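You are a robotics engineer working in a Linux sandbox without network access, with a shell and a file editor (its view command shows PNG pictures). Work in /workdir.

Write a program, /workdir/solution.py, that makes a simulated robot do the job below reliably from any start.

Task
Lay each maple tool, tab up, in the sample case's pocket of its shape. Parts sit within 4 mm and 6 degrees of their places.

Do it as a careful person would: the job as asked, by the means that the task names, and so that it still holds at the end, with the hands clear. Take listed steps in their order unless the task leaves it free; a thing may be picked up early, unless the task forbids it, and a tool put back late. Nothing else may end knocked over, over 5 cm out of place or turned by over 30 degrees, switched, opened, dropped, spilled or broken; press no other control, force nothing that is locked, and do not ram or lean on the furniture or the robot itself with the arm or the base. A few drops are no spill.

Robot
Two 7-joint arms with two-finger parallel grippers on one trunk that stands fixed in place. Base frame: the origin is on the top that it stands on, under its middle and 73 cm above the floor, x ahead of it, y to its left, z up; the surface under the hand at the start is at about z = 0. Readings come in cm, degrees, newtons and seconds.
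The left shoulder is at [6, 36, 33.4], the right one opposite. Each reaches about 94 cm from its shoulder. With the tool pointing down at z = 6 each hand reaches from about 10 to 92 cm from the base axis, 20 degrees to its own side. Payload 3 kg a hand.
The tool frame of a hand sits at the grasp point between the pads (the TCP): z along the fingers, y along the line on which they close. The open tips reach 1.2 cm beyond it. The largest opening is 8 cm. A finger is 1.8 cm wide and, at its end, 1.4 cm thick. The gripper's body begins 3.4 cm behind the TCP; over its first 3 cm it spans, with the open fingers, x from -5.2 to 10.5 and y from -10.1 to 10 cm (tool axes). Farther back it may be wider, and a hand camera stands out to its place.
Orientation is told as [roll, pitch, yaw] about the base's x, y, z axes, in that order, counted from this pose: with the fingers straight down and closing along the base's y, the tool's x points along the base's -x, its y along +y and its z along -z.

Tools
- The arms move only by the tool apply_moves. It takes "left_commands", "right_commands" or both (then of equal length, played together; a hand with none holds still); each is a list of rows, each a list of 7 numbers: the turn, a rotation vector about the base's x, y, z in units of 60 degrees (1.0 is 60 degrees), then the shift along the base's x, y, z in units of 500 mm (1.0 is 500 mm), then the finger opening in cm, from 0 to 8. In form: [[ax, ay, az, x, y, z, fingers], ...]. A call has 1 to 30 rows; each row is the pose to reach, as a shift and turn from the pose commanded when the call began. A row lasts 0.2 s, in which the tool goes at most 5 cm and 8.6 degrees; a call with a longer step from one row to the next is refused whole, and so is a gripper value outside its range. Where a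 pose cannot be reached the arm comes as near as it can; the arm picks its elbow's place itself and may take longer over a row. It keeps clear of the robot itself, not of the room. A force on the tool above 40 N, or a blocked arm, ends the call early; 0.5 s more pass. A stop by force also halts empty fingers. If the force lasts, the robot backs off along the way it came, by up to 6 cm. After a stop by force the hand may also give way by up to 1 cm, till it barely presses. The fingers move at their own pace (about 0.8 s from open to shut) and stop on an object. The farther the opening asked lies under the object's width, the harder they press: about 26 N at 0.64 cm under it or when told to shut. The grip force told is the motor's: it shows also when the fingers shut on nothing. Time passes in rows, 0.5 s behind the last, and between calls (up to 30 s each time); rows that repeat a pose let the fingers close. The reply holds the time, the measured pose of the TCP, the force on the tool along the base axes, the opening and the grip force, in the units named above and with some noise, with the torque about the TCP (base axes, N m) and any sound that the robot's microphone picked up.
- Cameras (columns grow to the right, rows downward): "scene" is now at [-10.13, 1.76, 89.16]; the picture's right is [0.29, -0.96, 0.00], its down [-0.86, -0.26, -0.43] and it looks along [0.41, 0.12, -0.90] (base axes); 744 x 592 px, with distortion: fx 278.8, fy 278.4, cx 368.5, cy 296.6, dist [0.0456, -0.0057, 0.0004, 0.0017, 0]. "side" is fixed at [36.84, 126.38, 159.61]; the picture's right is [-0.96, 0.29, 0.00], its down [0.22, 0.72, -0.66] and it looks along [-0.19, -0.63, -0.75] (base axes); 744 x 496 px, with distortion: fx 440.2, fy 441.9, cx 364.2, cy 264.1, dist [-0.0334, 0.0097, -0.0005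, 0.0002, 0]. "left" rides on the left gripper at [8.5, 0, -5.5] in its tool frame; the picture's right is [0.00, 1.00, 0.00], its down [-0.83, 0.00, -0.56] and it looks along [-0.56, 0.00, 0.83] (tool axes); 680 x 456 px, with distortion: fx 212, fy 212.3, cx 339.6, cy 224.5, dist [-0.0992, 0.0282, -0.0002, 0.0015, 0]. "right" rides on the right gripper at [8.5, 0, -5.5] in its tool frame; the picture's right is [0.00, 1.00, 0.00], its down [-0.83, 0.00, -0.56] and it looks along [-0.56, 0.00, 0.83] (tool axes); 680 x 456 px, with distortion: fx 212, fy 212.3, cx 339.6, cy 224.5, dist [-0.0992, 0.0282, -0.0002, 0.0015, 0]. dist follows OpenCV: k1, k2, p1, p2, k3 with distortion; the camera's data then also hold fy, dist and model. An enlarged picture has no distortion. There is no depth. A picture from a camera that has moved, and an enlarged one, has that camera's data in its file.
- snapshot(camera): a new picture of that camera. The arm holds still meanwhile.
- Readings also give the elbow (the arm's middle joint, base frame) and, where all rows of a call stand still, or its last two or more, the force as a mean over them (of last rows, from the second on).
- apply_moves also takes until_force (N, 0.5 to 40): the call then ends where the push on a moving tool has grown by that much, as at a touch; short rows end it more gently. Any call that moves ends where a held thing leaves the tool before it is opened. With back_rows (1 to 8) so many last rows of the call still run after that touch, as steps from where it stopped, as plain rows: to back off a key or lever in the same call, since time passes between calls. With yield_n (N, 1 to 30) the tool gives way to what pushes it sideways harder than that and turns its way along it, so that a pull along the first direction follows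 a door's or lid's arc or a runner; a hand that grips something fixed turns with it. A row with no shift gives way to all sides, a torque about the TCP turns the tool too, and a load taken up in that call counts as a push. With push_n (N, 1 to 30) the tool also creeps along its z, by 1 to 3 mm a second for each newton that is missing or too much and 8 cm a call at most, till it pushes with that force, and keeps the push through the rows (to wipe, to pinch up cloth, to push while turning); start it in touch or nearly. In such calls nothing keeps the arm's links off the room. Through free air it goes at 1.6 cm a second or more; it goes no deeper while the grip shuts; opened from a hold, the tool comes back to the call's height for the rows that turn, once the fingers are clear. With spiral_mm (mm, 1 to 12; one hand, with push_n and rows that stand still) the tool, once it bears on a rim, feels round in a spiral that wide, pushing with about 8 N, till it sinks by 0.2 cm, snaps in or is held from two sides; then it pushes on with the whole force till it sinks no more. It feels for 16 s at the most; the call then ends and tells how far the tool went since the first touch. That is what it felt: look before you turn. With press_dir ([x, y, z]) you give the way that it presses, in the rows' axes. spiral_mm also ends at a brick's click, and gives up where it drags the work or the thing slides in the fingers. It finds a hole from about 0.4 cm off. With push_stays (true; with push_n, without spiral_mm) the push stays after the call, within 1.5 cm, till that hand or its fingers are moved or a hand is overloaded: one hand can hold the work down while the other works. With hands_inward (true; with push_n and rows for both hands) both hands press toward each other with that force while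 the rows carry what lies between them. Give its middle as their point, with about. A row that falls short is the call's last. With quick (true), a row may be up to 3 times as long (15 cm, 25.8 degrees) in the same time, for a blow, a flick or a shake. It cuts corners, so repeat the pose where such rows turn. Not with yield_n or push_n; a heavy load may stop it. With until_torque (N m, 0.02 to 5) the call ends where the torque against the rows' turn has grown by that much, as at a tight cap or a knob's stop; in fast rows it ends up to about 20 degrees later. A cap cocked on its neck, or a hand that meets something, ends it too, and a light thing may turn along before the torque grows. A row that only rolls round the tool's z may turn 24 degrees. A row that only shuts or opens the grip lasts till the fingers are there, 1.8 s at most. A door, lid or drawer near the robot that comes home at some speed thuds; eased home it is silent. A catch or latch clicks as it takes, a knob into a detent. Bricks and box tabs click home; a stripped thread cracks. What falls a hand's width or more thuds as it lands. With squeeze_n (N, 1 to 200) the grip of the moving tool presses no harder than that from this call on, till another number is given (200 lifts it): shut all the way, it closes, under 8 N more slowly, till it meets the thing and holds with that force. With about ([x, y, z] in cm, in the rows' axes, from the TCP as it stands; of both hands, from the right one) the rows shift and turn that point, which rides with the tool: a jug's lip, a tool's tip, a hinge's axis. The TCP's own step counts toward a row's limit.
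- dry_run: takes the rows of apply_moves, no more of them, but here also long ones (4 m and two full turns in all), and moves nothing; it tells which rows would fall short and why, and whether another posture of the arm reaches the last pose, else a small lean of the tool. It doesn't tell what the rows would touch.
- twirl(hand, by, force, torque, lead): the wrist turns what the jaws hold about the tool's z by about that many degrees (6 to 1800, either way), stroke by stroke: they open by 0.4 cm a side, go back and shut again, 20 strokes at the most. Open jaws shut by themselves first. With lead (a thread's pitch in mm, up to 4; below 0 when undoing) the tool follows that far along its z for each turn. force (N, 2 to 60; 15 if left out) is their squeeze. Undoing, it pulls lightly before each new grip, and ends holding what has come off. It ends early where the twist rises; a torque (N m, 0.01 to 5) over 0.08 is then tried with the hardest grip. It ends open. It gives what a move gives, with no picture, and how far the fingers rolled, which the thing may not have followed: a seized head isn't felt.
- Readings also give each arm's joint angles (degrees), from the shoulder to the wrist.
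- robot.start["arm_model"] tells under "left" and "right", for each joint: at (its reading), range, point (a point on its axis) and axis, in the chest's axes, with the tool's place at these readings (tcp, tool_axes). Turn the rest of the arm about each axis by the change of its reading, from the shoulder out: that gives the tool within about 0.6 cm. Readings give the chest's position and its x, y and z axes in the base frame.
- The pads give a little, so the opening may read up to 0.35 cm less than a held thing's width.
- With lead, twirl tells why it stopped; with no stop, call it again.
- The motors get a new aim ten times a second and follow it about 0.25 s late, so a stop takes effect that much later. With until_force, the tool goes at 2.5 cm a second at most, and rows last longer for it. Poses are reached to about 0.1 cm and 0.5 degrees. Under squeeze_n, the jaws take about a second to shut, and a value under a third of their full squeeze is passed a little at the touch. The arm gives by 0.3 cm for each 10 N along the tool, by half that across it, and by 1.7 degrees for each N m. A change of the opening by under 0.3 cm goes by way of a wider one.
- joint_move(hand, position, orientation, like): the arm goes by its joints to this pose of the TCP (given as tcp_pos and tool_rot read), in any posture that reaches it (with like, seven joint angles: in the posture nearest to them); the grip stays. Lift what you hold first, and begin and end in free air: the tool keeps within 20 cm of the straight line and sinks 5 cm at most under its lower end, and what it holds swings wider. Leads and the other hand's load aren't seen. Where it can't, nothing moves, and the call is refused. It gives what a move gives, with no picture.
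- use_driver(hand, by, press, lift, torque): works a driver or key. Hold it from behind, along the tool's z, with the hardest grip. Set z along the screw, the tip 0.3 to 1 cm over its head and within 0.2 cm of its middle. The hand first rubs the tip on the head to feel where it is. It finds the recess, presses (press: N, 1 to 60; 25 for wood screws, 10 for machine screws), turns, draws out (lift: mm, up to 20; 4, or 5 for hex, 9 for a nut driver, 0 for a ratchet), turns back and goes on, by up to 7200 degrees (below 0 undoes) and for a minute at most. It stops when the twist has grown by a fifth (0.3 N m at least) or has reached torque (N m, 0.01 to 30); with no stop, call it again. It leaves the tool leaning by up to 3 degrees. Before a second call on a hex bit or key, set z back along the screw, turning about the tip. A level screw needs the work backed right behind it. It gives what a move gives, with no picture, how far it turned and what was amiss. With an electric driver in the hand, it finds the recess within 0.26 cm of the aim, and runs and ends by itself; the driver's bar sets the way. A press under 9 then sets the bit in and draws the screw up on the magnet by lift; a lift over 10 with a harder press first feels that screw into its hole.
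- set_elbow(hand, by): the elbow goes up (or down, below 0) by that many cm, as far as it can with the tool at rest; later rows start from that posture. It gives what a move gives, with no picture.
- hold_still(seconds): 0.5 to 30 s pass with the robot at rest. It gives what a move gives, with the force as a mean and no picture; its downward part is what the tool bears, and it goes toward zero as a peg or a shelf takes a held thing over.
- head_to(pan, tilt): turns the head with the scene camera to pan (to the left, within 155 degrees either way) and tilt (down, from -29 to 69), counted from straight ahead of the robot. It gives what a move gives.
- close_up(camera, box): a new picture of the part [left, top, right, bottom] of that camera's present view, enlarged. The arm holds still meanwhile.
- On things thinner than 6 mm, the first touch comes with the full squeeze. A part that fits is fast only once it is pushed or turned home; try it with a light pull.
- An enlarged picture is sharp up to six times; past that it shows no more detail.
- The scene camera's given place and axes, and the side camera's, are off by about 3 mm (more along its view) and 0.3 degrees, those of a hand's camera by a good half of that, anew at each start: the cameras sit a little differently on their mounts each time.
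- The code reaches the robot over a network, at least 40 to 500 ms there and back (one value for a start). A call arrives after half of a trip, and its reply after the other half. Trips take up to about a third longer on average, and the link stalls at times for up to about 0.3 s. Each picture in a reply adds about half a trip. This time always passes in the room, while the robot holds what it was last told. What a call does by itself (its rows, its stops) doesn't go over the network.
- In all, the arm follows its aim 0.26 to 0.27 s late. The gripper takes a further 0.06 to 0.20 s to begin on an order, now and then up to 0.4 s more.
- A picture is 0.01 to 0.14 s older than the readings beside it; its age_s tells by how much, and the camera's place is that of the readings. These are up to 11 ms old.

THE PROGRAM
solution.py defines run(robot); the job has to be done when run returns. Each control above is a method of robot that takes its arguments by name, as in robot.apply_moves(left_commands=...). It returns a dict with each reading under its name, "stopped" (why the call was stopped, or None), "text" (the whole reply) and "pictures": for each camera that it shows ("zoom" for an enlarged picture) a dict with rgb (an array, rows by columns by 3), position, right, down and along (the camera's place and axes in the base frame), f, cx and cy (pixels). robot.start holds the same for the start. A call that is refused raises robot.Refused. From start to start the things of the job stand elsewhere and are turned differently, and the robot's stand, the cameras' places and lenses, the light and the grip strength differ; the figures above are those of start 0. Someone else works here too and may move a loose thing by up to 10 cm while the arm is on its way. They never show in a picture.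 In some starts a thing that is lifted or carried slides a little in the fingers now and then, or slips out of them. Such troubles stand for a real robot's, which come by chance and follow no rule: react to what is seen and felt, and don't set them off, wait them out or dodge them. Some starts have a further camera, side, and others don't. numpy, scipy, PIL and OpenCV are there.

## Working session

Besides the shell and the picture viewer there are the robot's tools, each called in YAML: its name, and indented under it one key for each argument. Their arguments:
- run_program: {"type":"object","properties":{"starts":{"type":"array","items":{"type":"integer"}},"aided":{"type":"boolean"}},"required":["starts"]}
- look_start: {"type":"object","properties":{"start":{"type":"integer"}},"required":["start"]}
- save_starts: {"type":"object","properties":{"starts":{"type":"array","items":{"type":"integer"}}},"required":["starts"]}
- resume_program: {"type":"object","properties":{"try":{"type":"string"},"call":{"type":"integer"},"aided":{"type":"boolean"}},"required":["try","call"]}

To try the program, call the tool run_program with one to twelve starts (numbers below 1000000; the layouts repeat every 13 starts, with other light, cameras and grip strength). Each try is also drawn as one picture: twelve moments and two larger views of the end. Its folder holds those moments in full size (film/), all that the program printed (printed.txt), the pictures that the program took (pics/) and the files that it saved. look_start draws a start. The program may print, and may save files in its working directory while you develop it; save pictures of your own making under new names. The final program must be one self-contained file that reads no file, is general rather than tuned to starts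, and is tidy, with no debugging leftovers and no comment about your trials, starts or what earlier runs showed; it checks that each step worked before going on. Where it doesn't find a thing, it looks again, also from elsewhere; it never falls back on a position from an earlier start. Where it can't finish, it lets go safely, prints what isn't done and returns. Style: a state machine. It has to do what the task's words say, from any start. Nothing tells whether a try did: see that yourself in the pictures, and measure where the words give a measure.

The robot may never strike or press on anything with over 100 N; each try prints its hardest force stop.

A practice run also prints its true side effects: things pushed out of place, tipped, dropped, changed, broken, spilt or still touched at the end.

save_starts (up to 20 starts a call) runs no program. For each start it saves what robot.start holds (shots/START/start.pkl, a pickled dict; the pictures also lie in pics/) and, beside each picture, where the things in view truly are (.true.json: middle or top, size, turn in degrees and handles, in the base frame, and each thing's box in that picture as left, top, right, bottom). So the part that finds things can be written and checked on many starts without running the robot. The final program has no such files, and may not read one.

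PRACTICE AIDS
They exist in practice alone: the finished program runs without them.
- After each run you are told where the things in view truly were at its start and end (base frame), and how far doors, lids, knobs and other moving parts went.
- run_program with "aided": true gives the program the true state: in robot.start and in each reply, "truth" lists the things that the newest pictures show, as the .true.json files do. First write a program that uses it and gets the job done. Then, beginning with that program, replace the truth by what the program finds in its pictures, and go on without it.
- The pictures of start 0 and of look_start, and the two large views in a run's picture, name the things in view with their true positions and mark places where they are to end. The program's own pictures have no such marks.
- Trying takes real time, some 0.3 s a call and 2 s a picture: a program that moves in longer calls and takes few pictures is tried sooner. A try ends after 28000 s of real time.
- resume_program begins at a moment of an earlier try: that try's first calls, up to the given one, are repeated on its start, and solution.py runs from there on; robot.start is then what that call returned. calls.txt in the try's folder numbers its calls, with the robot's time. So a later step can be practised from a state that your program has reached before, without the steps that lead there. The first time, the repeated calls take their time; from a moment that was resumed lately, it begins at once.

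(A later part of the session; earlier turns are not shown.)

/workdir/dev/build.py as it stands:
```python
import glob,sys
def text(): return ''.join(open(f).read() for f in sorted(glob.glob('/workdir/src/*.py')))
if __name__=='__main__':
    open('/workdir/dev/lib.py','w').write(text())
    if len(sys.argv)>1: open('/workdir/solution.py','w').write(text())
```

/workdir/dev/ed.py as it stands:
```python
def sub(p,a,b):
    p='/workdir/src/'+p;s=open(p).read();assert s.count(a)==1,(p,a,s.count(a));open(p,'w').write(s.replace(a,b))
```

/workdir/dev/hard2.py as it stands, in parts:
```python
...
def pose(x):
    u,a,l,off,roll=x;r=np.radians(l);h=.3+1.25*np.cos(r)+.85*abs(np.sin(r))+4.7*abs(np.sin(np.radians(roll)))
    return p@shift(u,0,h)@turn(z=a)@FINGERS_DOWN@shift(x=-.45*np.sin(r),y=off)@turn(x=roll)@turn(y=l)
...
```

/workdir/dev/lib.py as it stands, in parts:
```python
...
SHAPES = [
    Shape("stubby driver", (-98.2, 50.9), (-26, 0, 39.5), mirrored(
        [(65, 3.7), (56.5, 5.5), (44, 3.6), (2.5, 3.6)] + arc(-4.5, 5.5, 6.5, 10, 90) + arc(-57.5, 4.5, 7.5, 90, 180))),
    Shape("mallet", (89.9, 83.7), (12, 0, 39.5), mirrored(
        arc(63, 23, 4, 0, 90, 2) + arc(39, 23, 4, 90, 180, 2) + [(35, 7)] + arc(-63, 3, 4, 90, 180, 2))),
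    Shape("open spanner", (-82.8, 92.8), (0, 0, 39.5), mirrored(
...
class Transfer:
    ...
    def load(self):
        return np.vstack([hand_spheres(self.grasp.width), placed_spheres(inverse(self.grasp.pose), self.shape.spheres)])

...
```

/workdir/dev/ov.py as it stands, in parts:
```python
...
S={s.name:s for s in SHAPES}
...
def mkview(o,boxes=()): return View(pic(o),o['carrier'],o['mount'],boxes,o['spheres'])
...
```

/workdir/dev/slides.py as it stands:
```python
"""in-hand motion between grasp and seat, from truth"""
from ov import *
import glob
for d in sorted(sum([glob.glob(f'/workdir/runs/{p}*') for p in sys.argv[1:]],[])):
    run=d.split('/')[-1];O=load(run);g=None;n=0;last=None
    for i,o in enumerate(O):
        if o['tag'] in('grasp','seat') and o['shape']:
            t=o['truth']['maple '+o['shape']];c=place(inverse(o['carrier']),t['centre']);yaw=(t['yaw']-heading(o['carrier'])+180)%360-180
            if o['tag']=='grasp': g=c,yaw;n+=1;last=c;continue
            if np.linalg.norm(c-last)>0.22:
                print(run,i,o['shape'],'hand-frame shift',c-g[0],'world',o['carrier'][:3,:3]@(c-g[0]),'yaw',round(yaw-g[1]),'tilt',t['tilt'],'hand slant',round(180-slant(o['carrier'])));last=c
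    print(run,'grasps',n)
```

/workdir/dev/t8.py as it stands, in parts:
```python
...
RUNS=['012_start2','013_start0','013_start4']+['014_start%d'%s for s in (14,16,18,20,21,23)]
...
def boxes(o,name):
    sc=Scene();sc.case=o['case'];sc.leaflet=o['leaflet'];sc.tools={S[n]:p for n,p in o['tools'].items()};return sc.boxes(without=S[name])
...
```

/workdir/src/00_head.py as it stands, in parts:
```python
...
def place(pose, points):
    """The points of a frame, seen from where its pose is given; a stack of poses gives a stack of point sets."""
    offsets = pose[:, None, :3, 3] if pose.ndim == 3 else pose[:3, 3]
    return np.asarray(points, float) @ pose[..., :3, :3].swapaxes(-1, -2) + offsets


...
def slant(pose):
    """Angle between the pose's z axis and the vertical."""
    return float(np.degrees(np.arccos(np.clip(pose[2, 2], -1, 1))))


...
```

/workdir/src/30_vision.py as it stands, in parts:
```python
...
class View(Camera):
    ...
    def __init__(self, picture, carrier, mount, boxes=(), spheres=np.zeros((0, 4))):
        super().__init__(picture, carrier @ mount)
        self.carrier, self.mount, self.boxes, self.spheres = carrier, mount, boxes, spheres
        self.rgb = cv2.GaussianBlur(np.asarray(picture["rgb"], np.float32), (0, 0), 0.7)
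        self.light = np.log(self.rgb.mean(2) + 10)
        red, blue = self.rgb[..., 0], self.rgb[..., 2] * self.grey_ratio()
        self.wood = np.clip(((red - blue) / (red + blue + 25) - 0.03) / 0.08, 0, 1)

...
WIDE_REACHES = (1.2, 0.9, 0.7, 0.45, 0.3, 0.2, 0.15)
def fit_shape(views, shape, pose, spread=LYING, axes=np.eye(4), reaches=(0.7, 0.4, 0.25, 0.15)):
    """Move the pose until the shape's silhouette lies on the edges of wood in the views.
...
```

```bash
cd /workdir/runs; for r in 014_start14 014_start16 014_start18; do echo == $r; grep -n "left the tool" $r/log.txt | cut -d: -f1 | while read n; do awk -v n=$n 'NR>=n-9 && NR<=n && /apply_moves|joint_move|STATE/' $r/log.txt | sed -E 's/\[[-0-9., ]{35,}\]//g' | cut -c1-200; echo; done; done | head -70
```

```text
== 014_start14
   # STATE grasp mallet
200 367.8 apply_moves right {'rows': 1, 'last': } -> [7.23, -65.18, 5.49] [0.2, -10.0, 31.3]  5.73 [0.6, 0.2, -0.6]  ["right joints allow a turn about the tool's z of: [280.0, -50.0]"]
201 369.6 apply_moves right {'rows': 5, 'last': , 'until_force': 6.0} -> [7.19, -65.16, 3.12] [0.2, -9.9, 30.8]  5.73 [0.8, 0.2, 0.1]  ["right joints allow a turn about the tool's z of: [290.0, -120.0
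202 371.8 apply_moves right {'rows': 2, 'last': [0.0, 0.0, 0.0, 0.0, 0.0, 0.0, 0.0]} -> [7.2, -65.15, 3.13] [0.2, -9.9, 30.8]  3.93 [-0.7, -0.9, -0.4]  ["right joints allow a turn about the tool's z o
204 374.2 apply_moves right {'rows': 4, 'last': } -> [7.23, -65.16, 7.1] [-0.1, -10.0, 30.9]  0.01 [0.0, -0.9, -0.8] stopped in row 4 (right hand): the held thing left the tool; the commanded pose is 

   # STATE grasp mallet
200 367.8 apply_moves right {'rows': 1, 'last': } -> [7.23, -65.18, 5.49] [0.2, -10.0, 31.3]  5.73 [0.6, 0.2, -0.6]  ["right joints allow a turn about the tool's z of: [280.0, -50.0]"]
201 369.6 apply_moves right {'rows': 5, 'last': , 'until_force': 6.0} -> [7.19, -65.16, 3.12] [0.2, -9.9, 30.8]  5.73 [0.8, 0.2, 0.1]  ["right joints allow a turn about the tool's z of: [290.0, -120.0
202 371.8 apply_moves right {'rows': 2, 'last': [0.0, 0.0, 0.0, 0.0, 0.0, 0.0, 0.0]} -> [7.2, -65.15, 3.13] [0.2, -9.9, 30.8]  3.93 [-0.7, -0.9, -0.4]  ["right joints allow a turn about the tool's z o
204 374.2 apply_moves right {'rows': 4, 'last': } -> [7.23, -65.16, 7.1] [-0.1, -10.0, 30.9]  0.01 [0.0, -0.9, -0.8] stopped in row 4 (right hand): the held thing left the tool; the commanded pose is 

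216 389.9 apply_moves right {'rows': 1, 'last': } -> [6.84, -65.48, 5.59] [0.0, 39.9, -148.6]  5.71 [1.1, 0.7, 1.2]  ["right joints allow a turn about the tool's z of: [110.0, -220.0]"]
217 391.7 apply_moves right {'rows': 5, 'last': , 'until_force': 6.0} -> [6.91, -65.33, 3.31] [0.0, 39.9, -149.1]  5.71 [-0.6, -0.4, -0.3]  ["right joints allow a turn about the tool's z of: [120.0, -
218 393.3 apply_moves right {'rows': 2, 'last': [0.0, 0.0, 0.0, 0.0, 0.0, 0.0, 0.0]} -> [6.92, -65.32, 3.3] [-0.1, 39.9, -149.1]  3.92 [0.5, 0.6, -0.6]  ["right joints allow a turn about the tool's z 
220 395.3 apply_moves right {'rows': 4, 'last': } -> [6.87, -65.35, 7.21] [0.3, 40.2, -148.4]  3.92 [0.2, -0.8, -0.1]  ["right joints allow a turn about the tool's z of: [110.0, -220.0]"]
   # STATE carry mallet
221 399.7 apply_moves right {'rows': 18, 'last': } -> [19.02, -65.96, 12.67] [-0.1, 40.1, -58.4]  3.92 [0.5, 0.5, -1.5]  ["right joints allow a turn about the tool's z of: [120.0, -200.0]"]
222 403.2 apply_moves right {'rows': 17, 'last': } -> [29.19, -66.06, 12.74] [0.3, 40.0, 10.8]  0.0 [-0.1, 0.1, 1.4] stopped in row 14 (right hand): the held thing left the tool; the commanded pose is

216 389.9 apply_moves right {'rows': 1, 'last': } -> [6.84, -65.48, 5.59] [0.0, 39.9, -148.6]  5.71 [1.1, 0.7, 1.2]  ["right joints allow a turn about the tool's z of: [110.0, -220.0]"]
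217 391.7 apply_moves right {'rows': 5, 'last': , 'until_force': 6.0} -> [6.91, -65.33, 3.31] [0.0, 39.9, -149.1]  5.71 [-0.6, -0.4, -0.3]  ["right joints allow a turn about the tool's z of: [120.0, -
218 393.3 apply_moves right {'rows': 2, 'last': [0.0, 0.0, 0.0, 0.0, 0.0, 0.0, 0.0]} -> [6.92, -65.32, 3.3] [-0.1, 39.9, -149.1]  3.92 [0.5, 0.6, -0.6]  ["right joints allow a turn about the tool's z 
220 395.3 apply_moves right {'rows': 4, 'last': } -> [6.87, -65.35, 7.21] [0.3, 40.2, -148.4]  3.92 [0.2, -0.8, -0.1]  ["right joints allow a turn about the tool's z of: [110.0, -220.0]"]
   # STATE carry mallet
221 399.7 apply_moves right {'rows': 18, 'last': } -> [19.02, -65.96, 12.67] [-0.1, 40.1, -58.4]  3.92 [0.5, 0.5, -1.5]  ["right joints allow a turn about the tool's z of: [120.0, -200.0]"]
222 403.2 apply_moves right {'rows': 17, 'last': } -> [29.19, -66.06, 12.74] [0.3, 40.0, 10.8]  0.0 [-0.1, 0.1, 1.4] stopped in row 14 (right hand): the held thing left the tool; the commanded pose is

   # STATE grasp tape measure
339 600.9 apply_moves left {'rows': 1, 'last': } -> [18.71, 29.1, 5.56] [-0.1, 50.2, -45.8]  4.38 [-0.3, 0.0, -0.1]  ["left joints allow a turn about the tool's z of: [210.0, -120.0]"]
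340 602.7 apply_moves left {'rows': 5, 'last': , 'until_force': 6.0} -> [18.68, 29.11, 3.29] [0.4, 49.8, -45.4]  4.38 [0.4, -0.2, 0.4]  ["left joints allow a turn about the tool's z of: [220.0, -160.0
341 604.3 apply_moves left {'rows': 2, 'last': [0.0, 0.0, 0.0, 0.0, 0.0, 0.0, 0.0]} -> [18.68, 29.11, 3.29] [0.5, 49.8, -45.4]  2.72 [-0.4, -0.8, -0.6]  ["left joints allow a turn about the tool's z o
343 606.3 apply_moves left {'rows': 4, 'last': } -> [18.7, 29.15, 7.12] [-0.1, 49.9, -45.9]  2.72 [0.5, -0.6, -1.2]  ["left joints allow a turn about the tool's z of: [200.0, -120.0]"]
   # STATE carry tape measure
344 609.5 apply_moves left {'rows': 18, 'last': } -> [23.29, 19.58, 12.67] [0.1, 50.1, -80.7]  0.0 [-0.3, -0.2, 1.2] stopped in row 13 (left hand): the held thing left the tool; the commanded pose is 

339 600.9 apply_moves left {'rows': 1, 'last': } -> [18.71, 29.1, 5.56] [-0.1, 50.2, -45.8]  4.38 [-0.3, 0.0, -0.1]  ["left joints allow a turn about the tool's z of: [210.0, -120.0]"]
340 602.7 apply_moves left {'rows': 5, 'last': , 'until_force': 6.0} -> [18.68, 29.11, 3.29] [0.4, 49.8, -45.4]  4.38 [0.4, -0.2, 0.4]  ["left joints allow a turn about the tool's z of: [220.0, -160.0
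341 604.3 apply_moves left {'rows': 2, 'last': [0.0, 0.0, 0.0, 0.0, 0.0, 0.0, 0.0]} -> [18.68, 29.11, 3.29] [0.5, 49.8, -45.4]  2.72 [-0.4, -0.8, -0.6]  ["left joints allow a turn about the tool's z o
343 606.3 apply_moves left {'rows': 4, 'last': } -> [18.7, 29.15, 7.12] [-0.1, 49.9, -45.9]  2.72 [0.5, -0.6, -1.2]  ["left joints allow a turn about the tool's z of: [200.0, -120.0]"]
   # STATE carry tape measure
344 609.5 apply_moves left {'rows': 18, 'last': } -> [23.29, 19.58, 12.67] [0.1, 50.1, -80.7]  0.0 [-0.3, -0.2, 1.2] stopped in row 13 (left hand): the held thing left the tool; the commanded pose is 

== 014_start16
== 014_start18
81 146.6 apply_moves left {'rows': 1, 'last': } -> [33.73, -32.59, 5.68] [-0.1, 10.0, -11.6]  5.78 [-0.5, 0.5, -0.1]  ["left joints allow a turn about the tool's z of: [280.0, -70.0]"]
82 148.5 apply_moves left {'rows': 6, 'last': , 'until_force': 6.0} -> [33.87, -32.49, 2.9] [-0.1, 10.0, -11.6]  5.78 [-0.3, 0.9, 1.0]  ["left joints allow a turn about the tool's z of: [280.0, -60.0]
83 150.0 apply_moves left {'rows': 2, 'last': [0.0, 0.0, 0.0, 0.0, 0.0, 0.0, 0.0]} -> [33.94, -32.52, 2.9] [-0.1, 10.0, -11.6]  3.93 [-0.5, 0.5, 0.0]  ["left joints allow a turn about the tool's z of:
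85 151.8 apply_moves left {'rows': 4, 'last': } -> [33.88, -32.43, 7.18] [0.3, 10.0, -11.5]  3.93 [0.4, -0.5, 0.0]  ["left joints allow a turn about the tool's z of: [280.0, -70.0]"]
   # STATE carry stubby driver
86 156.1 apply_moves left {'rows': 18, 'last': } -> [33.39, -14.34, 12.81] [0.2, 10.2, -7.7]  3.93 [0.4, -0.2, 0.2]  ["left joints allow a turn about the tool's z of: [300.0, -70.0]"]
87 159.6 apply_moves left {'rows': 18, 'last': } -> [32.92, 0.98, 13.05] [-0.2, 9.6, -2.2]  0.0 [0.8, 0.2, -0.5] stopped in row 14 (left hand): the held thing left the tool; the commanded pose is now 

82 148.5 apply_moves left {'rows': 6, 'last': , 'until_force': 6.0} -> [33.87, -32.49, 2.9] [-0.1, 10.0, -11.6]  5.78 [-0.3, 0.9, 1.0]  ["left joints allow a turn about the tool's z of: [280.0, -60.0]
83 150.0 apply_moves left {'rows': 2, 'last': [0.0, 0.0, 0.0, 0.0, 0.0, 0.0, 0.0]} -> [33.94, -32.52, 2.9] [-0.1, 10.0, -11.6]  3.93 [-0.5, 0.5, 0.0]  ["left joints allow a turn about the tool's z of:
85 151.8 apply_moves left {'rows': 4, 'last': } -> [33.88, -32.43, 7.18] [0.3, 10.0, -11.5]  3.93 [0.4, -0.5, 0.0]  ["left joints allow a turn about the tool's z of: [280.0, -70.0]"]
   # STATE carry stubby driver
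86 156.1 apply_moves left {'rows': 18, 'last': } -> [33.39, -14.34, 12.81] [0.2, 10.2, -7.7]  3.93 [0.4, -0.2, 0.2]  ["left joints allow a turn about the tool's z of: [300.0, -70.0]"]
87 159.6 apply_moves left {'rows': 18, 'last': } -> [32.92, 0.98, 13.05] [-0.2, 9.6, -2.2]  0.0 [0.8, 0.2, -0.5] stopped in row 14 (left hand): the held thing left the tool; the commanded pose is now 

465 871.6 apply_moves right {'rows': 1, 'last': } -> [19.21, -53.5, 5.71] [-0.1, 30.1, -72.2]  2.66 [-0.3, -0.2, -0.4]  ["right joints allow a turn about the tool's z of: [110.0, -210.0]"]
466 873.3 apply_moves right {'rows': 5, 'last': , 'until_force': 6.0} -> [19.05, -53.51, 3.27] [-0.1, 30.1, -72.2]  2.66 [0.4, 0.7, 1.2]  ["right joints allow a turn about the tool's z of: [120.0, -22
467 874.6 apply_moves right {'rows': 2, 'last': [0.0, 0.0, 0.0, 0.0, 0.0, 0.0, 0.0]} -> [19.04, -53.5, 3.27] [0.4, 29.9, -72.0]  0.76 [-0.3, -0.2, 0.4]  ["right joints allow a turn about the tool's z 
469 876.4 apply_moves right {'rows': 4, 'last': } -> [19.14, -53.58, 7.24] [-0.1, 30.0, -71.7]  0.76 [0.0, -0.6, 0.2]  ["right joints allow a turn about the tool's z of: [110.0, -210.0]"]
   # STATE carry angle key
470 880.8 apply_moves right {'rows': 18, 'last': } -> [21.31, -47.77, 27.83] [-0.3, 29.8, -48.4]  0.76 [-0.3, 0.3, 1.4]  ["right joints allow a turn about the tool's z of: [180.0, -270.0]"]
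471 884.9 apply_moves right {'rows': 18, 'last': } -> [28.2, -32.84, 27.73] [-0.1, 30.3, 16.4]  0.0 [0.3, -0.5, -1.0] stopped in row 18 (right hand): the held thing left the tool; the commanded pose i

465 871.6 apply_moves right {'rows': 1, 'last': } -> [19.21, -53.5, 5.71] [-0.1, 30.1, -72.2]  2.66 [-0.3, -0.2, -0.4]  ["right joints allow a turn about the tool's z of: [110.0, -210.0]"]
```

```bash
cd /workdir/dev; export OMP_NUM_THREADS=1 OPENBLAS_NUM_THREADS=1; cat > p2.py <<'E'
from ov import *
O=load('014_start18');print(O[-1]['truth']['maple angle key']);print(O[-1]['truth']['maple mallet'])
print([(i,o['tag'],o['hand']) for i,o in enumerate(O) if 115<i<150])
O=load('014_start21');print(O[-1]['truth']['maple pocket level'])
O=load('014_start23');print(O[-1]['truth']['maple angle key'])
for s in SHAPES:
    h=ConvexHull(s.corners)
E
python p2.py; python -c "
from lib import *
for s in SHAPES: print(s.name, s.outline.min(0), s.outline.max(0), s.tab, s.tab_size, len(s.edge_points))"
```

```text
{'name': 'maple angle key', 'centre': [24.5, -47.4, 1.5], 'size': [8.3, 3.0, 3.5], 'yaw': 153.0, 'tilt': 90, 'foot_top_z': [0.0, 3.0]}
{'name': 'maple mallet', 'centre': [35.9, -14.1, 6.4], 'size': [13.4, 5.4, 3.5], 'yaw': -90.0, 'tilt': 0, 'foot_top_z': [4.6, 8.1]}
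[(116, 'grasp', 'right'), (117, 'look', 'right'), (118, 'look', 'right'), (119, 'survey', 'scene'), (120, 'survey', 'scene'), (121, 'survey', 'scene'), (122, 'look', 'scene'), (123, 'examine', 'right'), (124, 'examine', 'right'), (125, 'examine', 'right'), (126, 'examine', 'right'), (127, 'look', 'right'), (128, 'look', 'right'), (129, 'examine', 'right'), (130, 'examine', 'right'), (131, 'examine', 'right'), (132, 'examine', 'right'), (133, 'look', 'left'), (134, 'look', 'left'), (135, 'examine', 'right'), (136, 'examine', 'right'), (137, 'examine', 'right'), (138, 'examine', 'right'), (139, 'look', 'left'), (140, 'look', 'left'), (141, 'examine', 'right'), (142, 'examine', 'right'), (143, 'examine', 'right'), (144, 'examine', 'right'), (145, 'look', 'left'), (146, 'look', 'left'), (147, 'examine', 'right'), (148, 'examine', 'right'), (149, 'examine', 'right')]
{'name': 'maple pocket level', 'centre': [16.3, 22.4, 1.0], 'size': [7.6, 2.0, 3.5], 'yaw': -32.0, 'tilt': 90, 'foot_top_z': [0.0, 2.0]}
{'name': 'maple angle key', 'centre': [23.7, 30.0, 7.0], 'size': [8.3, 3.0, 3.5], 'yaw': -91.0, 'tilt': 10, 'foot_top_z': [4.5, 9.5]}
stubby driver [-6.5 -1.2] [6.5 1.2] [-2.6  0.   2.5] [3.95 0.8  2.  ] 424
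mallet [-6.7 -2.7] [6.7 2.7] [1.2 0.  2.5] [3.95 0.8  2.  ] 536
open spanner [-7.6        -1.86743723] [7.6        1.86743723] [0.  0.  2.5] [3.95 0.8  2.  ] 630
ring spanner [-6.24       -1.53998085] [6.25       1.53998085] [0.  0.  2.5] [3.95 0.8  2.  ] 568
pliers [-6.3  -2.14] [6.3  2.14] [0.6 0.  2.5] [3.1 0.8 2. ] 521
tape measure [-2.53093055 -2.1       ] [2.54       2.06513826] [-0.36  0.    2.5 ] [2.6 0.8 2. ] 259
magnifier [-5.1        -2.29768405] [5.1        2.29768405] [1.45 0.   2.5 ] [3.25 0.8  2.  ] 490
plumb bob [-3.63 -0.96] [3.64 0.96] [-0.55  0.    2.5 ] [2.9 0.8 2. ] 304
clamp [-3.5 -2.5] [3.5 2.5] [-0.7   1.85  2.5 ] [3.5 0.8 2. ] 557
dusting brush [-5.5  -1.03] [5.5  1.03] [-2.3  0.   2.5] [3.  0.8 2. ] 376
pocket level [-3.8 -1. ] [3.8 1. ] [0.  0.  2.5] [3.  0.8 2. ] 360
angle key [-4.14 -1.51] [4.14 1.51] [0.17 1.   2.5 ] [3.4 0.8 2. ] 328
try square [-5.  -2.7] [5.  2.7] [1.3 1.7 2.5] [3.95 0.8  2.  ] 456
```

```bash
cd /workdir/dev; export OMP_NUM_THREADS=1 OPENBLAS_NUM_THREADS=1; python slides.py 013_start4 014 | cut -c1-170; cat > p2.py <<'E'
from lib import *
from scipy.spatial import Delaunay
np.set_printoptions(precision=2,suppress=True,linewidth=170)
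for s in SHAPES:
    x,y=s.outline.T;a=x*np.roll(y,-1)-np.roll(x,-1)*y;A=a.sum()/2;c=np.array([((x+np.roll(x,-1))*a).sum(),((y+np.roll(y,-1))*a).sum()])/6/A
    V=A*1.5;Vt=s.tab_size.prod();com=(V*np.r_[c,.75]+Vt*s.tab)/(V+Vt)
    h=ConvexHull(s.corners);out={}
    for simp,eq in zip(h.simplices,h.equations):
        n=eq[:3];d=-(n@com+eq[3]);p=com+n*d
        if (h.equations[:,:3]@p+h.equations[:,3]).max()<1e-6: out[tuple(n.round(2))]=d
    print(s.name,com,[(int(np.degrees(np.arccos(-n[2]))),int(np.degrees(np.arctan2(n[1],n[0]))),round(float(d),1)) for n,d in out.items() if d<2.6])
E
python p2.py
```

```text
013_start4 182 dusting brush hand-frame shift [-0.08 -0.03  0.22] world [ 0.03  0.08 -0.22] yaw -1 tilt 3 hand slant 0
013_start4 197 try square hand-frame shift [-0.    0.02  1.15] world [ 0.02 -0.   -1.15] yaw 359 tilt 2 hand slant 0
013_start4 grasps 15
014_start14 91 open spanner hand-frame shift [-0.2  -0.08  0.3 ] world [ 0.04  0.07 -0.36] yaw -1 tilt 1 hand slant 40
014_start14 129 clamp hand-frame shift [-0.09 -0.03  0.21] world [ 0.12 -0.03 -0.19] yaw 0 tilt 4 hand slant 10
014_start14 grasps 19
014_start16 46 mallet hand-frame shift [-0.4   0.07  0.39] world [ 0.05 -0.07 -0.56] yaw 0 tilt 1 hand slant 50
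014_start16 72 pliers hand-frame shift [-0.01  0.03  0.22] world [ 0.01  0.03 -0.22] yaw 0 tilt 0 hand slant 0
014_start16 77 tape measure hand-frame shift [-0.21 -0.07  0.73] world [-0.07 -0.08 -0.76] yaw 0 tilt 3 hand slant 10
014_start16 grasps 17
014_start18 59 open spanner hand-frame shift [-0.38 -0.06  0.39] world [-0.04  0.06 -0.54] yaw -1 tilt 1 hand slant 40
014_start18 grasps 16
014_start20 grasps 18
014_start21 grasps 15
014_start23 49 stubby driver hand-frame shift [-0.04 -0.02  0.31] world [-0.02 -0.02 -0.32] yaw 0 tilt 0 hand slant 9
014_start23 137 angle key hand-frame shift [-0.36  0.05  0.36] world [ 0.05 -0.13 -0.49] yaw 1 tilt 1 hand slant 30
014_start23 grasps 20
stubby driver [-1.71  0.    1.05] [(180, 0, 2.4), (90, 90, 1.2), (111, 90, 1.3), (111, -90, 1.3), (0, 0, 1.0), (90, -90, 1.2)]
mallet [1.97 0.   0.96] [(124, -101, 2.2), (124, 101, 2.2), (90, -100, 2.3), (90, 100, 2.3), (138, 90, 2.2), (0, 0, 0.9), (180, -180, 2.5), (138, -90, 2.2)]
open spanner [-0.25 -0.    1.01] [(120, 88, 1.7), (120, -88, 1.7), (90, 87, 1.7), (90, -87, 1.7), (180, 0, 2.5), (0, 0, 1.0)]
ring spanner [-0.41 -0.    1.05] [(112, 87, 1.4), (112, -87, 1.4), (180, 0, 2.4), (90, 87, 1.4), (90, -87, 1.4), (0, 0, 1.0)]
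pliers [-0.24  0.    0.94] [(115, 83, 1.7), (115, -83, 1.7), (90, 82, 1.7), (0, 0, 0.9), (90, -82, 1.7), (180, 0, 2.5)]
tape measure [-0.27 -0.14  1.02] [(111, 45, 2.1), (120, 68, 2.1), (130, -90, 1.8), (114, 137, 2.3), (129, 90, 2.0), (111, -153, 2.2), (112, -176, 2.2), (111, 160, 2.3), (108, 24, 2.0), (90, 137, 2.3), (90, -106, 2.0), (90, -90, 2.0), (180, 0, 2.4), (90, 91, 2.2), (90, 114, 2.3), (90, 67, 2.1), (90, 44, 2.0), (90, -129, 2.1), (90, -153, 2.1), (90, 160, 2.3), (90, -175, 2.2), (0, -180, 1.0), (90, 24, 2.0)]
magnifier [-0.82 -0.    0.97] [(107, 77, 1.9), (149, -122, 2.1), (107, -77, 1.9), (133, -90, 2.0), (158, 180, 2.1), (149, 122, 2.1), (133, 90, 2.0), (90, -77, 1.9), (90, 77, 1.9), (0, 0, 0.9)]
plumb bob [-0.33  0.    1.14] [(180, -180, 2.3), (0, 0, 1.1), (90, -90, 1.0), (90, 90, 1.0)]
clamp [-0.34  0.59  1.06] [(151, -92, 1.8), (90, 90, 1.9), (0, -180, 1.0)]
dusting brush [0.19 0.   1.07] [(90, 92, 0.8), (161, 0, 2.0), (0, 0, 1.0), (90, -92, 0.8)]
pocket level [0.   0.   1.05] [(0, 0, 1.0), (90, -90, 1.0), (90, 90, 1.0), (180, 0, 2.4)]
angle key [0.47 0.78 1.22] [(108, -105, 1.4), (90, 90, 0.7), (180, -180, 2.3), (90, -105, 1.4), (0, -180, 1.2)]
try square [1.03 1.13 0.99] [(137, -112, 2.2), (90, 90, 1.6), (152, -90, 2.1), (0, 0, 1.0)]
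```

```bash
cd /workdir/dev; export OMP_NUM_THREADS=1 OPENBLAS_NUM_THREADS=1; cat ed.py; python - <<'E'
from ed import *
sub('30_vision.py',"(red + blue + 25) - 0.03) / 0.08","(red + blue + 100) - 0.02) / 0.065")
E
python build.py; cat > t10.py <<'E'
from t8 import *
V1=np.array([1e-3,1e-3,3,1e-3,1e-3,1e-3]);V2=np.array([1e-3,1e-3,3,4,4,1e-3]);V3=np.array([.2,.2,3,1e-3,1e-3,2])
C=[]
for run in RUNS:
    seen=set()
    for i,o in enumerate(load(run)):
        if o['tag']=='seat' and o['fits'] and o['shape'] not in seen:
            seen.add(o['shape']);name,p0=o['fits'][0][:2];t=o['truth']['maple '+name]
            if i and p0[2,3]>8: C.append((run,i,name,mkview(o,boxes(o,name)),p0,t))
for label,sp in (('V1',V1),('V2',V2),('V3',V3)):
    E=[];big=[]
    for run,i,name,v,p0,t in C:
        m=fit_shape([v],S[name],p0,sp,reaches=WIDE_REACHES);dz=m.pose[2,3]-p0[2,3];tl=slant(m.pose)
        m2=fit_shape([v],S[name],m.pose)
        mid=np.r_[(S[name].outline.min(0)+S[name].outline.max(0))/2,1.75]
        e=place(m2.pose,mid)-t['centre'];true=t['centre'][2]-place(p0,mid)[2]
        E.append(np.r_[e,tl-t['tilt'],m2.agreement])
        if abs(true)>0.25 or np.abs(e).max()>0.22: print(' ',run,i,name,'true dz %.2f tilt %d fit %.2f %.1f'%(true,t['tilt'],dz,tl),e,round(m2.agreement,2))
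    E=np.array(E);print(label,len(E),np.sqrt((E[:,:4]**2).mean(0)).round(3).tolist(),E[:,4].mean().round(3))
E
python t10.py
```

```text
def sub(p,a,b):
    p='/workdir/src/'+p;s=open(p).read();assert s.count(a)==1,(p,a,s.count(a));open(p,'w').write(s.replace(a,b))
  012_start2 446 dusting brush true dz 0.07 tilt 0 fit -0.17 0.2 [-0.03  0.05 -0.24] 0.99
  013_start0 57 open spanner true dz -0.32 tilt 0 fit -0.26 0.2 [-0.04  0.06  0.06] 0.84
  013_start0 114 dusting brush true dz 0.39 tilt 1 fit 0.34 0.2 [ 0.01 -0.05 -0.05] 0.99
  013_start4 164 dusting brush true dz -0.04 tilt 0 fit -0.01 0.1 [0.06 0.35 0.03] 0.86
  013_start4 197 try square true dz -1.27 tilt 2 fit -1.20 0.4 [ 0.05 -0.06  0.07] 0.95
  014_start14 91 open spanner true dz -0.31 tilt 1 fit -0.29 0.3 [-0.06 -0.09  0.02] 0.97
  014_start16 46 mallet true dz -0.51 tilt 1 fit -0.60 0.3 [-0.12  0.01 -0.09] 0.95
  014_start16 77 tape measure true dz -0.71 tilt 3 fit -0.60 0.1 [0.08 0.02 0.11] 0.85
  014_start18 46 stubby driver true dz -0.28 tilt 2 fit -0.13 0.6 [-0.16  0.13  0.15] 0.67
  014_start18 59 open spanner true dz -0.49 tilt 1 fit -0.50 0.2 [-0.03 -0.14 -0.01] 0.97
  014_start18 69 pliers true dz 0.04 tilt 0 fit -0.21 0.3 [-0.05  0.13 -0.25] 0.99
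  014_start20 55 pliers true dz 0.05 tilt 0 fit -0.20 0.2 [-0.02 -0.01 -0.24] 0.88
  014_start23 137 angle key true dz -0.44 tilt 1 fit -0.21 0.5 [-0.01  0.14  0.23] 0.92
V1 112 [0.064, 0.08, 0.083, 0.737] 0.935
  012_start2 255 pliers true dz 0.06 tilt 0 fit -0.19 0.5 [-0.04  0.1  -0.25] 0.99
  012_start2 460 angle key true dz 0.01 tilt 0 fit 0.24 1.9 [0.04 0.03 0.23] 0.95
  013_start0 57 open spanner true dz -0.32 tilt 0 fit -0.22 2.1 [-0.08  0.01  0.1 ] 0.83
  013_start0 114 dusting brush true dz 0.39 tilt 1 fit 0.34 0.4 [ 0.01 -0.05 -0.05] 0.99
  013_start4 164 dusting brush true dz -0.04 tilt 0 fit -0.02 0.5 [0.06 0.35 0.02] 0.85
  013_start4 197 try square true dz -1.27 tilt 2 fit -1.22 1.0 [ 0.04 -0.05  0.05] 0.94
  014_start14 91 open spanner true dz -0.31 tilt 1 fit -0.33 0.8 [-0.06 -0.09 -0.02] 0.99
  014_start16 46 mallet true dz -0.51 tilt 1 fit -0.64 0.3 [-0.11  0.01 -0.14] 0.96
  014_start16 77 tape measure true dz -0.71 tilt 3 fit -0.62 0.4 [0.08 0.01 0.09] 0.88
  014_start18 46 stubby driver true dz -0.28 tilt 2 fit -0.19 3.4 [-0.16  0.14  0.08] 0.84
  014_start18 59 open spanner true dz -0.49 tilt 1 fit -0.54 1.4 [-0.03 -0.12 -0.05] 0.98
  014_start18 69 pliers true dz 0.04 tilt 0 fit -0.20 0.9 [-0.06  0.13 -0.24] 0.98
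  014_start20 55 pliers true dz 0.05 tilt 0 fit -0.19 0.2 [-0.02 -0.01 -0.24] 0.89
  014_start23 137 angle key true dz -0.44 tilt 1 fit 0.00 2.6 [-0.03  0.18  0.44] 0.88
V2 112 [0.064, 0.08, 0.097, 1.038] 0.938
  012_start2 255 pliers true dz 0.06 tilt 0 fit -0.20 0.1 [-0.04  0.1  -0.26] 0.98
  012_start2 446 dusting brush true dz 0.07 tilt 0 fit -0.18 0.2 [-0.03  0.06 -0.25] 1.0
  012_start2 460 angle key true dz 0.01 tilt 0 fit 0.26 0.4 [0.04 0.06 0.25] 0.94
  013_start0 57 open spanner true dz -0.32 tilt 0 fit -0.29 0.2 [0.01 0.05 0.03] 0.9
  013_start0 114 dusting brush true dz 0.39 tilt 1 fit 0.34 0.2 [ 0.01 -0.05 -0.05] 0.99
  013_start4 164 dusting brush true dz -0.04 tilt 0 fit -0.02 0.1 [0.06 0.34 0.02] 0.86
  013_start4 197 try square true dz -1.27 tilt 2 fit -1.25 0.4 [ 0.05 -0.07  0.02] 0.96
  014_start14 91 open spanner true dz -0.31 tilt 1 fit -0.36 0.3 [-0.07 -0.09 -0.05] 0.99
  014_start16 46 mallet true dz -0.51 tilt 1 fit -0.65 0.3 [-0.12 -0.   -0.15] 0.96
  014_start16 77 tape measure true dz -0.71 tilt 3 fit -0.65 0.1 [ 0.08 -0.01  0.06] 0.91
  014_start18 46 stubby driver true dz -0.28 tilt 2 fit -0.29 0.6 [-0.01  0.09 -0.01] 0.74
  014_start18 59 open spanner true dz -0.49 tilt 1 fit -0.58 0.2 [-0.05 -0.13 -0.09] 0.98
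  014_start18 69 pliers true dz 0.04 tilt 0 fit -0.23 0.3 [-0.05  0.14 -0.27] 0.99
  014_start20 55 pliers true dz 0.05 tilt 0 fit -0.21 0.2 [-0.02 -0.01 -0.26] 0.88
  014_start23 137 angle key true dz -0.44 tilt 1 fit -0.04 0.5 [-0.02  0.23  0.4 ] 0.93
V3 112 [0.065, 0.082, 0.106, 0.737] 0.943
```

```bash
cd /workdir/runs; for r in 013_start0 013_start4 014_start*; do echo $r plans $(grep -c PLAN $r/log.txt) joints $(grep PLAN $r/log.txt | grep -c JOINTS) totable $(grep PLAN $r/log.txt | grep -vc "4.62") $(awk '/STATE/{s=$3} s=="carry" && /joint_move/{n++} END{print "carry-jm",n+0}' $r/log.txt) $(awk '/STATE/{s=$3} s=="carry" && /apply_moves/{print}' $r/log.txt | sed -E 's/.*-> \[[-0-9.]+, [-0-9.]+, ([-0-9.]+)\].*/\1/' | awk '$1>17{printf "%d ",$1}') refused $(grep -c REFUSED $r/log.txt) cpu $(tail -1 $r/log.txt); done; grep -h REFUSED 013*/log.txt 014*/log.txt | sed -E 's/.*(left|right) .*like.: (\[[^]]*\])\}/\1 \2/' | cut -c1-260 | head -30
```

```text
013_start0 plans 28 joints 0 totable 4 carry-jm 0 20 32 32 32 refused 4 cpu # cpu 74.785359673
013_start4 plans 28 joints 1 totable 3 carry-jm 4 refused 4 cpu # cpu 92.680616445
014_start14 plans 20 joints 1 totable 5 carry-jm 7 30 30 30 27 24 refused 0 cpu # cpu 175.976089655
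014_start16 plans 18 joints 1 totable 4 carry-jm 4 19 refused 0 cpu # cpu 57.78871433
014_start18 plans 18 joints 3 totable 4 carry-jm 9 34 23 26 18 27 27 refused 6 cpu # cpu 178.861560158
014_start20 plans 24 joints 0 totable 9 carry-jm 0 22 22 22 refused 0 cpu # cpu 106.981001182
014_start21 plans 17 joints 1 totable 4 carry-jm 6 refused 5 cpu # cpu 163.478557247
014_start23 plans 33 joints 2 totable 7 carry-jm 10 32 refused 14 cpu # cpu 188.45641516
left [-124.3, 25.1, 71.7, 170.0, -83.3, 13.9, -7.2] it found no way there; nothing moved
left [-124.3, 25.1, 71.7, 170.0, -83.3, 13.9, -7.2] it found no way there; nothing moved
left [-124.3, 25.1, 71.7, 170.0, -83.3, 13.9, -7.2] it found no way there; nothing moved
left [-124.3, 25.1, 71.7, 170.0, -83.3, 13.9, -7.2] it found no way there; nothing moved
left [-93.5, 49.8, 75.9, 170.0, -47.8, 60.2, 59.0] it found no way there; nothing moved
left [-93.5, 49.8, 75.9, 170.0, -47.8, 60.2, 59.0] it found no way there; nothing moved
left [-93.5, 49.8, 75.9, 170.0, -47.8, 60.2, 59.0] it found no way there; nothing moved
left [-93.5, 49.8, 75.9, 170.0, -47.8, 60.2, 59.0] it found no way there; nothing moved
right [119.4, 3.9, -2.1, 169.1, -19.7, 56.4, -3.2] it found no way there; nothing moved
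right [97.9, 4.2, 18.6, 169.0, -21.6, 57.0, -1.7] it found no way there; nothing moved
right [97.9, 4.2, 18.6, 169.0, -21.6, 57.0, -1.7] it found no way there; nothing moved
right [97.9, 4.2, 18.6, 169.0, -21.6, 57.0, -1.7] it found no way there; nothing moved
right [97.9, 4.2, 18.6, 169.0, -21.6, 57.0, -1.7] it found no way there; nothing moved
right [81.1, -63.2, 88.0, 93.9, -63.3, 75.9, 3.8] it found no way there; nothing moved
left [-83.9, -53.9, -7.2, 118.9, -21.0, 36.2, -31.8] it found no way there; nothing moved
right [-3.6, 10.4, -11.1, 157.4, 64.3, 2.4, -65.0] it found no way there; nothing moved
right [-3.6, 10.4, -11.1, 157.4, 64.3, 2.4, -65.0] it found no way there; nothing moved
right [-3.6, 10.4, -11.1, 157.4, 64.3, 2.4, -65.0] it found no way there; nothing moved
right [-3.6, 10.4, -11.1, 157.4, 64.3, 2.4, -65.0] it found no way there; nothing moved
left [86.5, -39.9, -36.5, 25.3, 2.5, 61.0, -87.3] it found no way there; nothing moved
left [145.8, 5.6, 36.5, 39.9, 49.3, 48.4, 12.1] it found no way there; nothing moved
left [-93.2, 6.1, -29.0, 166.7, 35.2, 58.2, 2.9] it found no way there; nothing moved
left [-93.2, 6.1, -29.0, 166.7, 35.2, 58.2, 2.9] it found no way there; nothing moved
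left [-93.2, 6.1, -29.0, 166.7, 35.2, 58.2, 2.9] it found no way there; nothing moved
left [-93.2, 6.1, -29.0, 166.7, 35.2, 58.2, 2.9] it found no way there; nothing moved
left [-93.2, 6.1, -29.0, 166.7, 35.2, 58.2, 2.9] it found no way there; nothing moved
left [-93.2, 6.1, -29.0, 166.7, 35.2, 58.2, 2.9] it found no way there; nothing moved
left [-93.2, 6.1, -29.0, 166.7, 35.2, 58.2, 2.9] it found no way there; nothing moved
left [-93.2, 6.1, -29.0, 166.7, 35.2, 58.2, 2.9] it found no way there; nothing moved
left [-120.2, 5.2, -3.2, 167.0, 32.3, 56.7, 5.2] it found no way there; nothing moved
```

```bash
cd /workdir/dev; cat selfc.py feas.py sum.py
```

```text
import re,glob,sys
from lib import *
np.set_printoptions(precision=1,suppress=True,linewidth=170)
ok=[];bad=[]
for f in glob.glob('/workdir/runs/*/log.txt'):
    for l in open(f):
        m=re.match(r'\d+ \S+ (joint_move|apply_moves) (left|right) .*?-> \[.*?\] \[.*?\] (\[.*?\])',l)
        if m: ok.append((m.group(2),eval(m.group(3))))
        m=re.match(r"REFUSED joint_move (left|right) .*'like': (\[.*?\])",l)
        if m and (m.group(1),eval(m.group(2)),f) not in bad: bad.append((m.group(1),eval(m.group(2)),f))
def gaps(hand,q):
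    arm=ARMS[hand];c,r=arm.spheres(q,hand_spheres(3,0));link=np.r_[arm.sphere_link,[8]*HAND_COUNT]
    out={}
    for a in range(0,4):
        for b in range(max(a+2,4),9):
            d=np.linalg.norm(c[:,link==a][:,:,None]-c[:,link==b][:,None],axis=-1)-r[link==a][:,None]-r[link==b]
            out[a,b]=d.min((1,2))
    for a in (4,5):
        for b in (7,8):
            d=np.linalg.norm(c[:,link==a][:,:,None]-c[:,link==b][:,None],axis=-1)-r[link==a][:,None]-r[link==b]
            out[a,b]=d.min((1,2))
    for b in range(3,9):
        out['z',b]=(c[:,link==b][...,2]-r[link==b]).min(1)
        out['stand',b]=(np.linalg.norm(c[:,link==b][:,:,None]-STAND_SPHERES[:,:3],axis=-1)-r[link==b][:,None]-STAND_SPHERES[:,3]).min((1,2))
    return out
G=[gaps(h,np.array([q for hh,q in ok if hh==h])) for h in HANDS]
B=[gaps(h,np.array([q])) for h,q,f in bad]
for b in bad: print(b)
for k in G[0]:
    v=np.sort(np.r_[G[0][k],G[1][k]]);print(k,v[[0,5,30]],np.array([b[k][0] for b in B]))
from cam import *
from lib import *
import time,sys
np.set_printoptions(precision=1,suppress=True,linewidth=150)
S={s.name:s for s in SHAPES}
def tpose(t): return shift(*t['centre'][:2])@turn(z=t['yaw'])
LEAF={0:(63.8,-22.6,-91),3:(65.9,-24.6,-90),4:(64,-45,-90),5:(61.8,-48.2,-91),8:(64,-45,-90),9:(65,-42.1,-90),11:(64,-45,-90)}
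def world(s):
    T=truth(s);sc=Scene();sc.case=tpose(T['sample case'])
    l=T.get('leaflet');x,y,a=(*l['centre'][:2],l['yaw']) if l else LEAF[s]
    sc.leaflet=shift(x,y)@turn(z=a)@shift(0,-9.65)
    sc.tools={sh:tpose(T['maple '+sh.name]) for sh in SHAPES}
    return sc
if __name__=='__main__':
  rng=np.random.default_rng(0)
  for s in map(int,sys.argv[1:]):
    sc=world(s)
    for sh in SHAPES:
      for k in range(4):
        t0=time.time();p=sc.tools[sh];P=Planner(sc,sh,[],rng);tr=P.plan();tm=round(time.time()-t0,1)
        if tr is None: print(s,sh.name,p[:2,3],round(heading(p)),'NONE',tm,flush=True);break
        c=P.cost(tr)
        if c>7 or not tr.to_pocket or k or tr.path is None: print(s,sh.name,p[:2,3],round(heading(p)),tr.hand,round(tr.grasp.cost,1),round(c,1),tr.posture.round(),'' if tr.to_pocket else 'stage','JOINTS' if tr.path is None else '',tr.target[:2,3],tm,flush=True)
        sc.tools[sh]=tr.target
        if tr.to_pocket: break
      sc.tools[sh]=sc.seats(sh)[0]
"""summary of runs: python sum.py RUN..."""
import sys,re,glob
for pat in sys.argv[1:]:
  for d in sorted(glob.glob(f'/workdir/runs/{pat}*')):
    print('==',d.split('/')[-1]);n=0;last=''
    for l in open(d+'/log.txt'):
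        m=re.match(r'(\d+) ',l)
        if m: n=int(m.group(1))
        if re.search(r'PLAN|SETBACK|REFUSED|# cpu|Error',l):
            l=re.sub(r' +',' ',l.strip()).replace('# ','').replace('; the commanded pose is now the measured one','')
            if 'REFUSED' in l: l='REFUSED '+re.sub(r".*'like': ",'',l)[:60]
            if 'PLAN' in l and '4.62' in l and 'level' in l: l=' '.join(l.split(' to ')[:1])
            if l!=last: print(n,l[:170])
            last=l
```

```bash
cd /workdir/dev; export OMP_NUM_THREADS=1 OPENBLAS_NUM_THREADS=1; sed -i "s/^for b in bad: print(b)/for i,b in enumerate(bad): print(i,b[0],b[1],b[2].split('\/')[-2])/" selfc.py; python selfc.py | cut -c1-200
```

```text
0 left [-83.9, -53.9, -7.2, 118.9, -21.0, 36.2, -31.8] 014_start21
1 right [-3.6, 10.4, -11.1, 157.4, 64.3, 2.4, -65.0] 014_start21
2 right [119.4, 3.9, -2.1, 169.1, -19.7, 56.4, -3.2] 014_start18
3 right [97.9, 4.2, 18.6, 169.0, -21.6, 57.0, -1.7] 014_start18
4 right [81.1, -63.2, 88.0, 93.9, -63.3, 75.9, 3.8] 014_start18
5 right [33.1, -62.7, 62.3, 10.5, -19.4, 140.6, 107.3] 012_start2
6 left [86.5, -39.9, -36.5, 25.3, 2.5, 61.0, -87.3] 014_start23
7 left [145.8, 5.6, 36.5, 39.9, 49.3, 48.4, 12.1] 014_start23
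8 left [-93.2, 6.1, -29.0, 166.7, 35.2, 58.2, 2.9] 014_start23
9 left [-120.2, 5.2, -3.2, 167.0, 32.3, 56.7, 5.2] 014_start23
10 right [68.0, -31.6, -73.7, 170.0, -59.8, 35.5, 51.3] 009_start9
11 left [-93.5, 49.8, 75.9, 170.0, -47.8, 60.2, 59.0] 013_start4
12 left [22.5, -60.6, -0.3, 145.3, -7.5, 32.2, -175.0] 012_start0
13 left [-124.3, 25.1, 71.7, 170.0, -83.3, 13.9, -7.2] 013_start0
(0, 4) [25.6 28.2 31.4] [40.9 38.8 37.5 37.5 36.9 38.4 41.7 43.4 37.7 37.7 37.5 32.1 39.9 35.7]
(0, 5) [ 9.9 11.5 13.6] [51.  27.1 15.8 15.8 46.1 50.7 57.9 60.3 20.9 20.7 17.1 15.5 44.  10.3]
(0, 6) [ 8.  10.9 15.8] [61.7 23.3 17.6 17.6 59.4 73.9 81.6 81.6 18.7 18.5 21.3 16.1 48.1 16.1]
(0, 7) [ 7.8  9.9 13.5] [70.4 26.6 13.2 13.2 66.2 75.9 92.5 92.2 14.6 14.6 22.3 14.  55.7 17.4]
(0, 8) [5.3 5.5 6.4] [67.4 20.4  5.9  5.9 63.9 67.3 88.3 91.5  7.   7.  13.8  7.6 54.8 12.6]
(1, 4) [15.3 15.5 16. ] [21.  20.1 17.9 18.5 22.1 21.9 20.3 21.7 17.  18.3 14.  19.4 21.2 19.4]
(1, 5) [4.8 5.1 7.6] [28.4 17.7 11.1 11.  35.4 36.6 37.4 38.6 13.4 15.1  0.   9.3 21.7  4.5]
(1, 6) [3.9 6.7 9.4] [38.8 18.6 12.3 13.  51.4 60.5 60.3 61.2 11.8 13.5  5.7 11.8 26.3 11.8]
(1, 7) [ 6.7  7.8 13.6] [48.1 24.7 12.8 12.8 58.6 61.1 70.7 72.2 14.2 14.2 14.1 13.2 35.2 15.7]
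(1, 8) [4.7 5.3 6.2] [45.6 20.9  5.7  5.6 53.8 52.6 66.1 72.5  8.3  8.3 12.3  6.9 35.7 11.8]
(2, 4) [5.4 5.4 5.4] [5.4 5.4 5.4 5.4 5.4 5.4 5.4 5.4 5.4 5.4 5.4 5.4 5.4 5.4]
(2, 5) [4.1 4.9 6.1] [17.5 10.1  7.3  7.2 20.5 19.4 20.9 21.8  7.9  7.8  5.6 -0.5 12.7 -3.5]
(2, 6) [4.3 5.5 7.4] [35.  20.3 13.3 11.9 40.3 43.3 44.6 45.  16.  14.6 15.4  5.6 26.1  5.8]
(2, 7) [11.  12.7 15.6] [45.8 28.5 18.8 17.5 49.  44.2 55.5 56.2 21.  19.9 22.2 12.3 35.2 12.2]
(2, 8) [ 6.3  8.6 12. ] [44.2 28.8 13.1 12.4 44.7 35.7 51.4 56.9 15.1 13.9 19.3 10.4 35.8 11. ]
(3, 5) [6.  6.1 6.2] [6.3 6.3 6.2 6.2 6.3 6.  6.1 6.1 6.3 6.2 6.2 6.2 6.3 6.2]
(3, 6) [16.9 18.3 21.1] [29.1 26.9 24.2 24.3 29.1 28.8 28.9 28.9 24.8 24.7 24.  24.  29.  24. ]
(3, 7) [24.9 26.5 30. ] [40.3 35.8 33.9 33.9 39.3 28.7 39.6 40.2 34.4 34.4 34.5 33.6 40.3 32.9]
(3, 8) [16.  24.1 28. ] [40.3 38.5 30.4 30.3 36.4 20.  35.3 40.4 31.3 31.5 35.5 31.8 43.8 33.5]
(4, 7) [16.8 21.1 22.2] [29.  26.4 29.2 29.2 28.5 20.2 29.1 29.2 29.2 29.2 28.9 29.1 28.8 27.5]
(4, 8) [ 8.3 17.7 21.8] [30.5 29.1 30.1 30.  26.7 12.5 25.8 31.5 29.9 30.1 29.2 27.1 32.4 31.2]
(5, 7) [1.9 1.9 1.9] [1.9 1.9 1.9 1.9 1.9 1.9 1.9 1.9 1.9 1.9 1.9 1.9 1.9 1.9]
(5, 8) [0.7 0.7 0.7] [1.6 0.7 3.9 4.  4.4 0.9 1.6 4.9 4.3 4.5 4.7 4.2 4.5 3.5]
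('z', 3) [25.8 29.3 34.9] [40.1 48.6 48.9 48.9 37.  37.3 44.  48.9 48.9 48.9 45.8 41.3 38.  47. ]
('stand', 3) [3.5 4.  6.3] [12.3 32.1 21.6 21.5 28.8 26.7 33.4 28.6 32.4 31.5 34.  31.8 27.  34.6]
('z', 4) [22.7 27.5 32.6] [52.5 49.5 49.9 49.9 44.2 47.  54.1 58.4 49.8 49.8 50.1 39.3 50.6 46.4]
('stand', 4) [0.5 0.7 3.9] [ 8.9 41.8 11.  10.9 38.3 37.  46.2 20.9 35.4 34.1 42.6 37.3 33.  39.7]
('z', 5) [13.3 13.5 16.4] [66.5 22.7 21.4 21.6 40.1 50.7 68.8 74.9 21.9 22.  27.2 23.3 59.7 20.6]
('stand', 5) [-1.5 -1.1  1.4] [20.6 33.9  9.7  9.6 44.1 49.3 53.2 20.4 20.6 20.4 23.8 22.4 26.  16.4]
('z', 6) [ 8.5  8.7 11.1] [77.1 22.  15.1 15.1 43.2 63.8 90.9 92.4 15.1 15.1 26.7 17.4 62.9 21. ]
('stand', 6) [1.7 2.6 4.7] [34.9 30.1  3.7  3.7 56.1 58.  62.7 17.5 16.3 16.3 28.2 23.1 32.8 21.7]
('z', 7) [5.5 5.6 7.1] [ 84.3  16.3  11.1  11.1  49.5  70.4 101.4 100.7  11.1  11.1  20.8  12.8  67.6  15.7]
('stand', 7) [5.6 6.1 8.6] [44.3 32.5  7.1  7.2 62.3 52.2 67.7 26.8 11.9 11.9 29.1 20.5 39.8 23.7]
('z', 8) [0.5 0.6 1.5] [79.3  6.4  5.9  5.9 46.2 65.3 98.9 97.6  5.9  5.9 10.8  5.9 63.7  5.8]
('stand', 8) [1.9 2.1 3.6] [46.8 25.5  2.9  2.8 54.1 42.2 63.6 27.8  3.   3.  20.4 13.  37.9 18.6]
```

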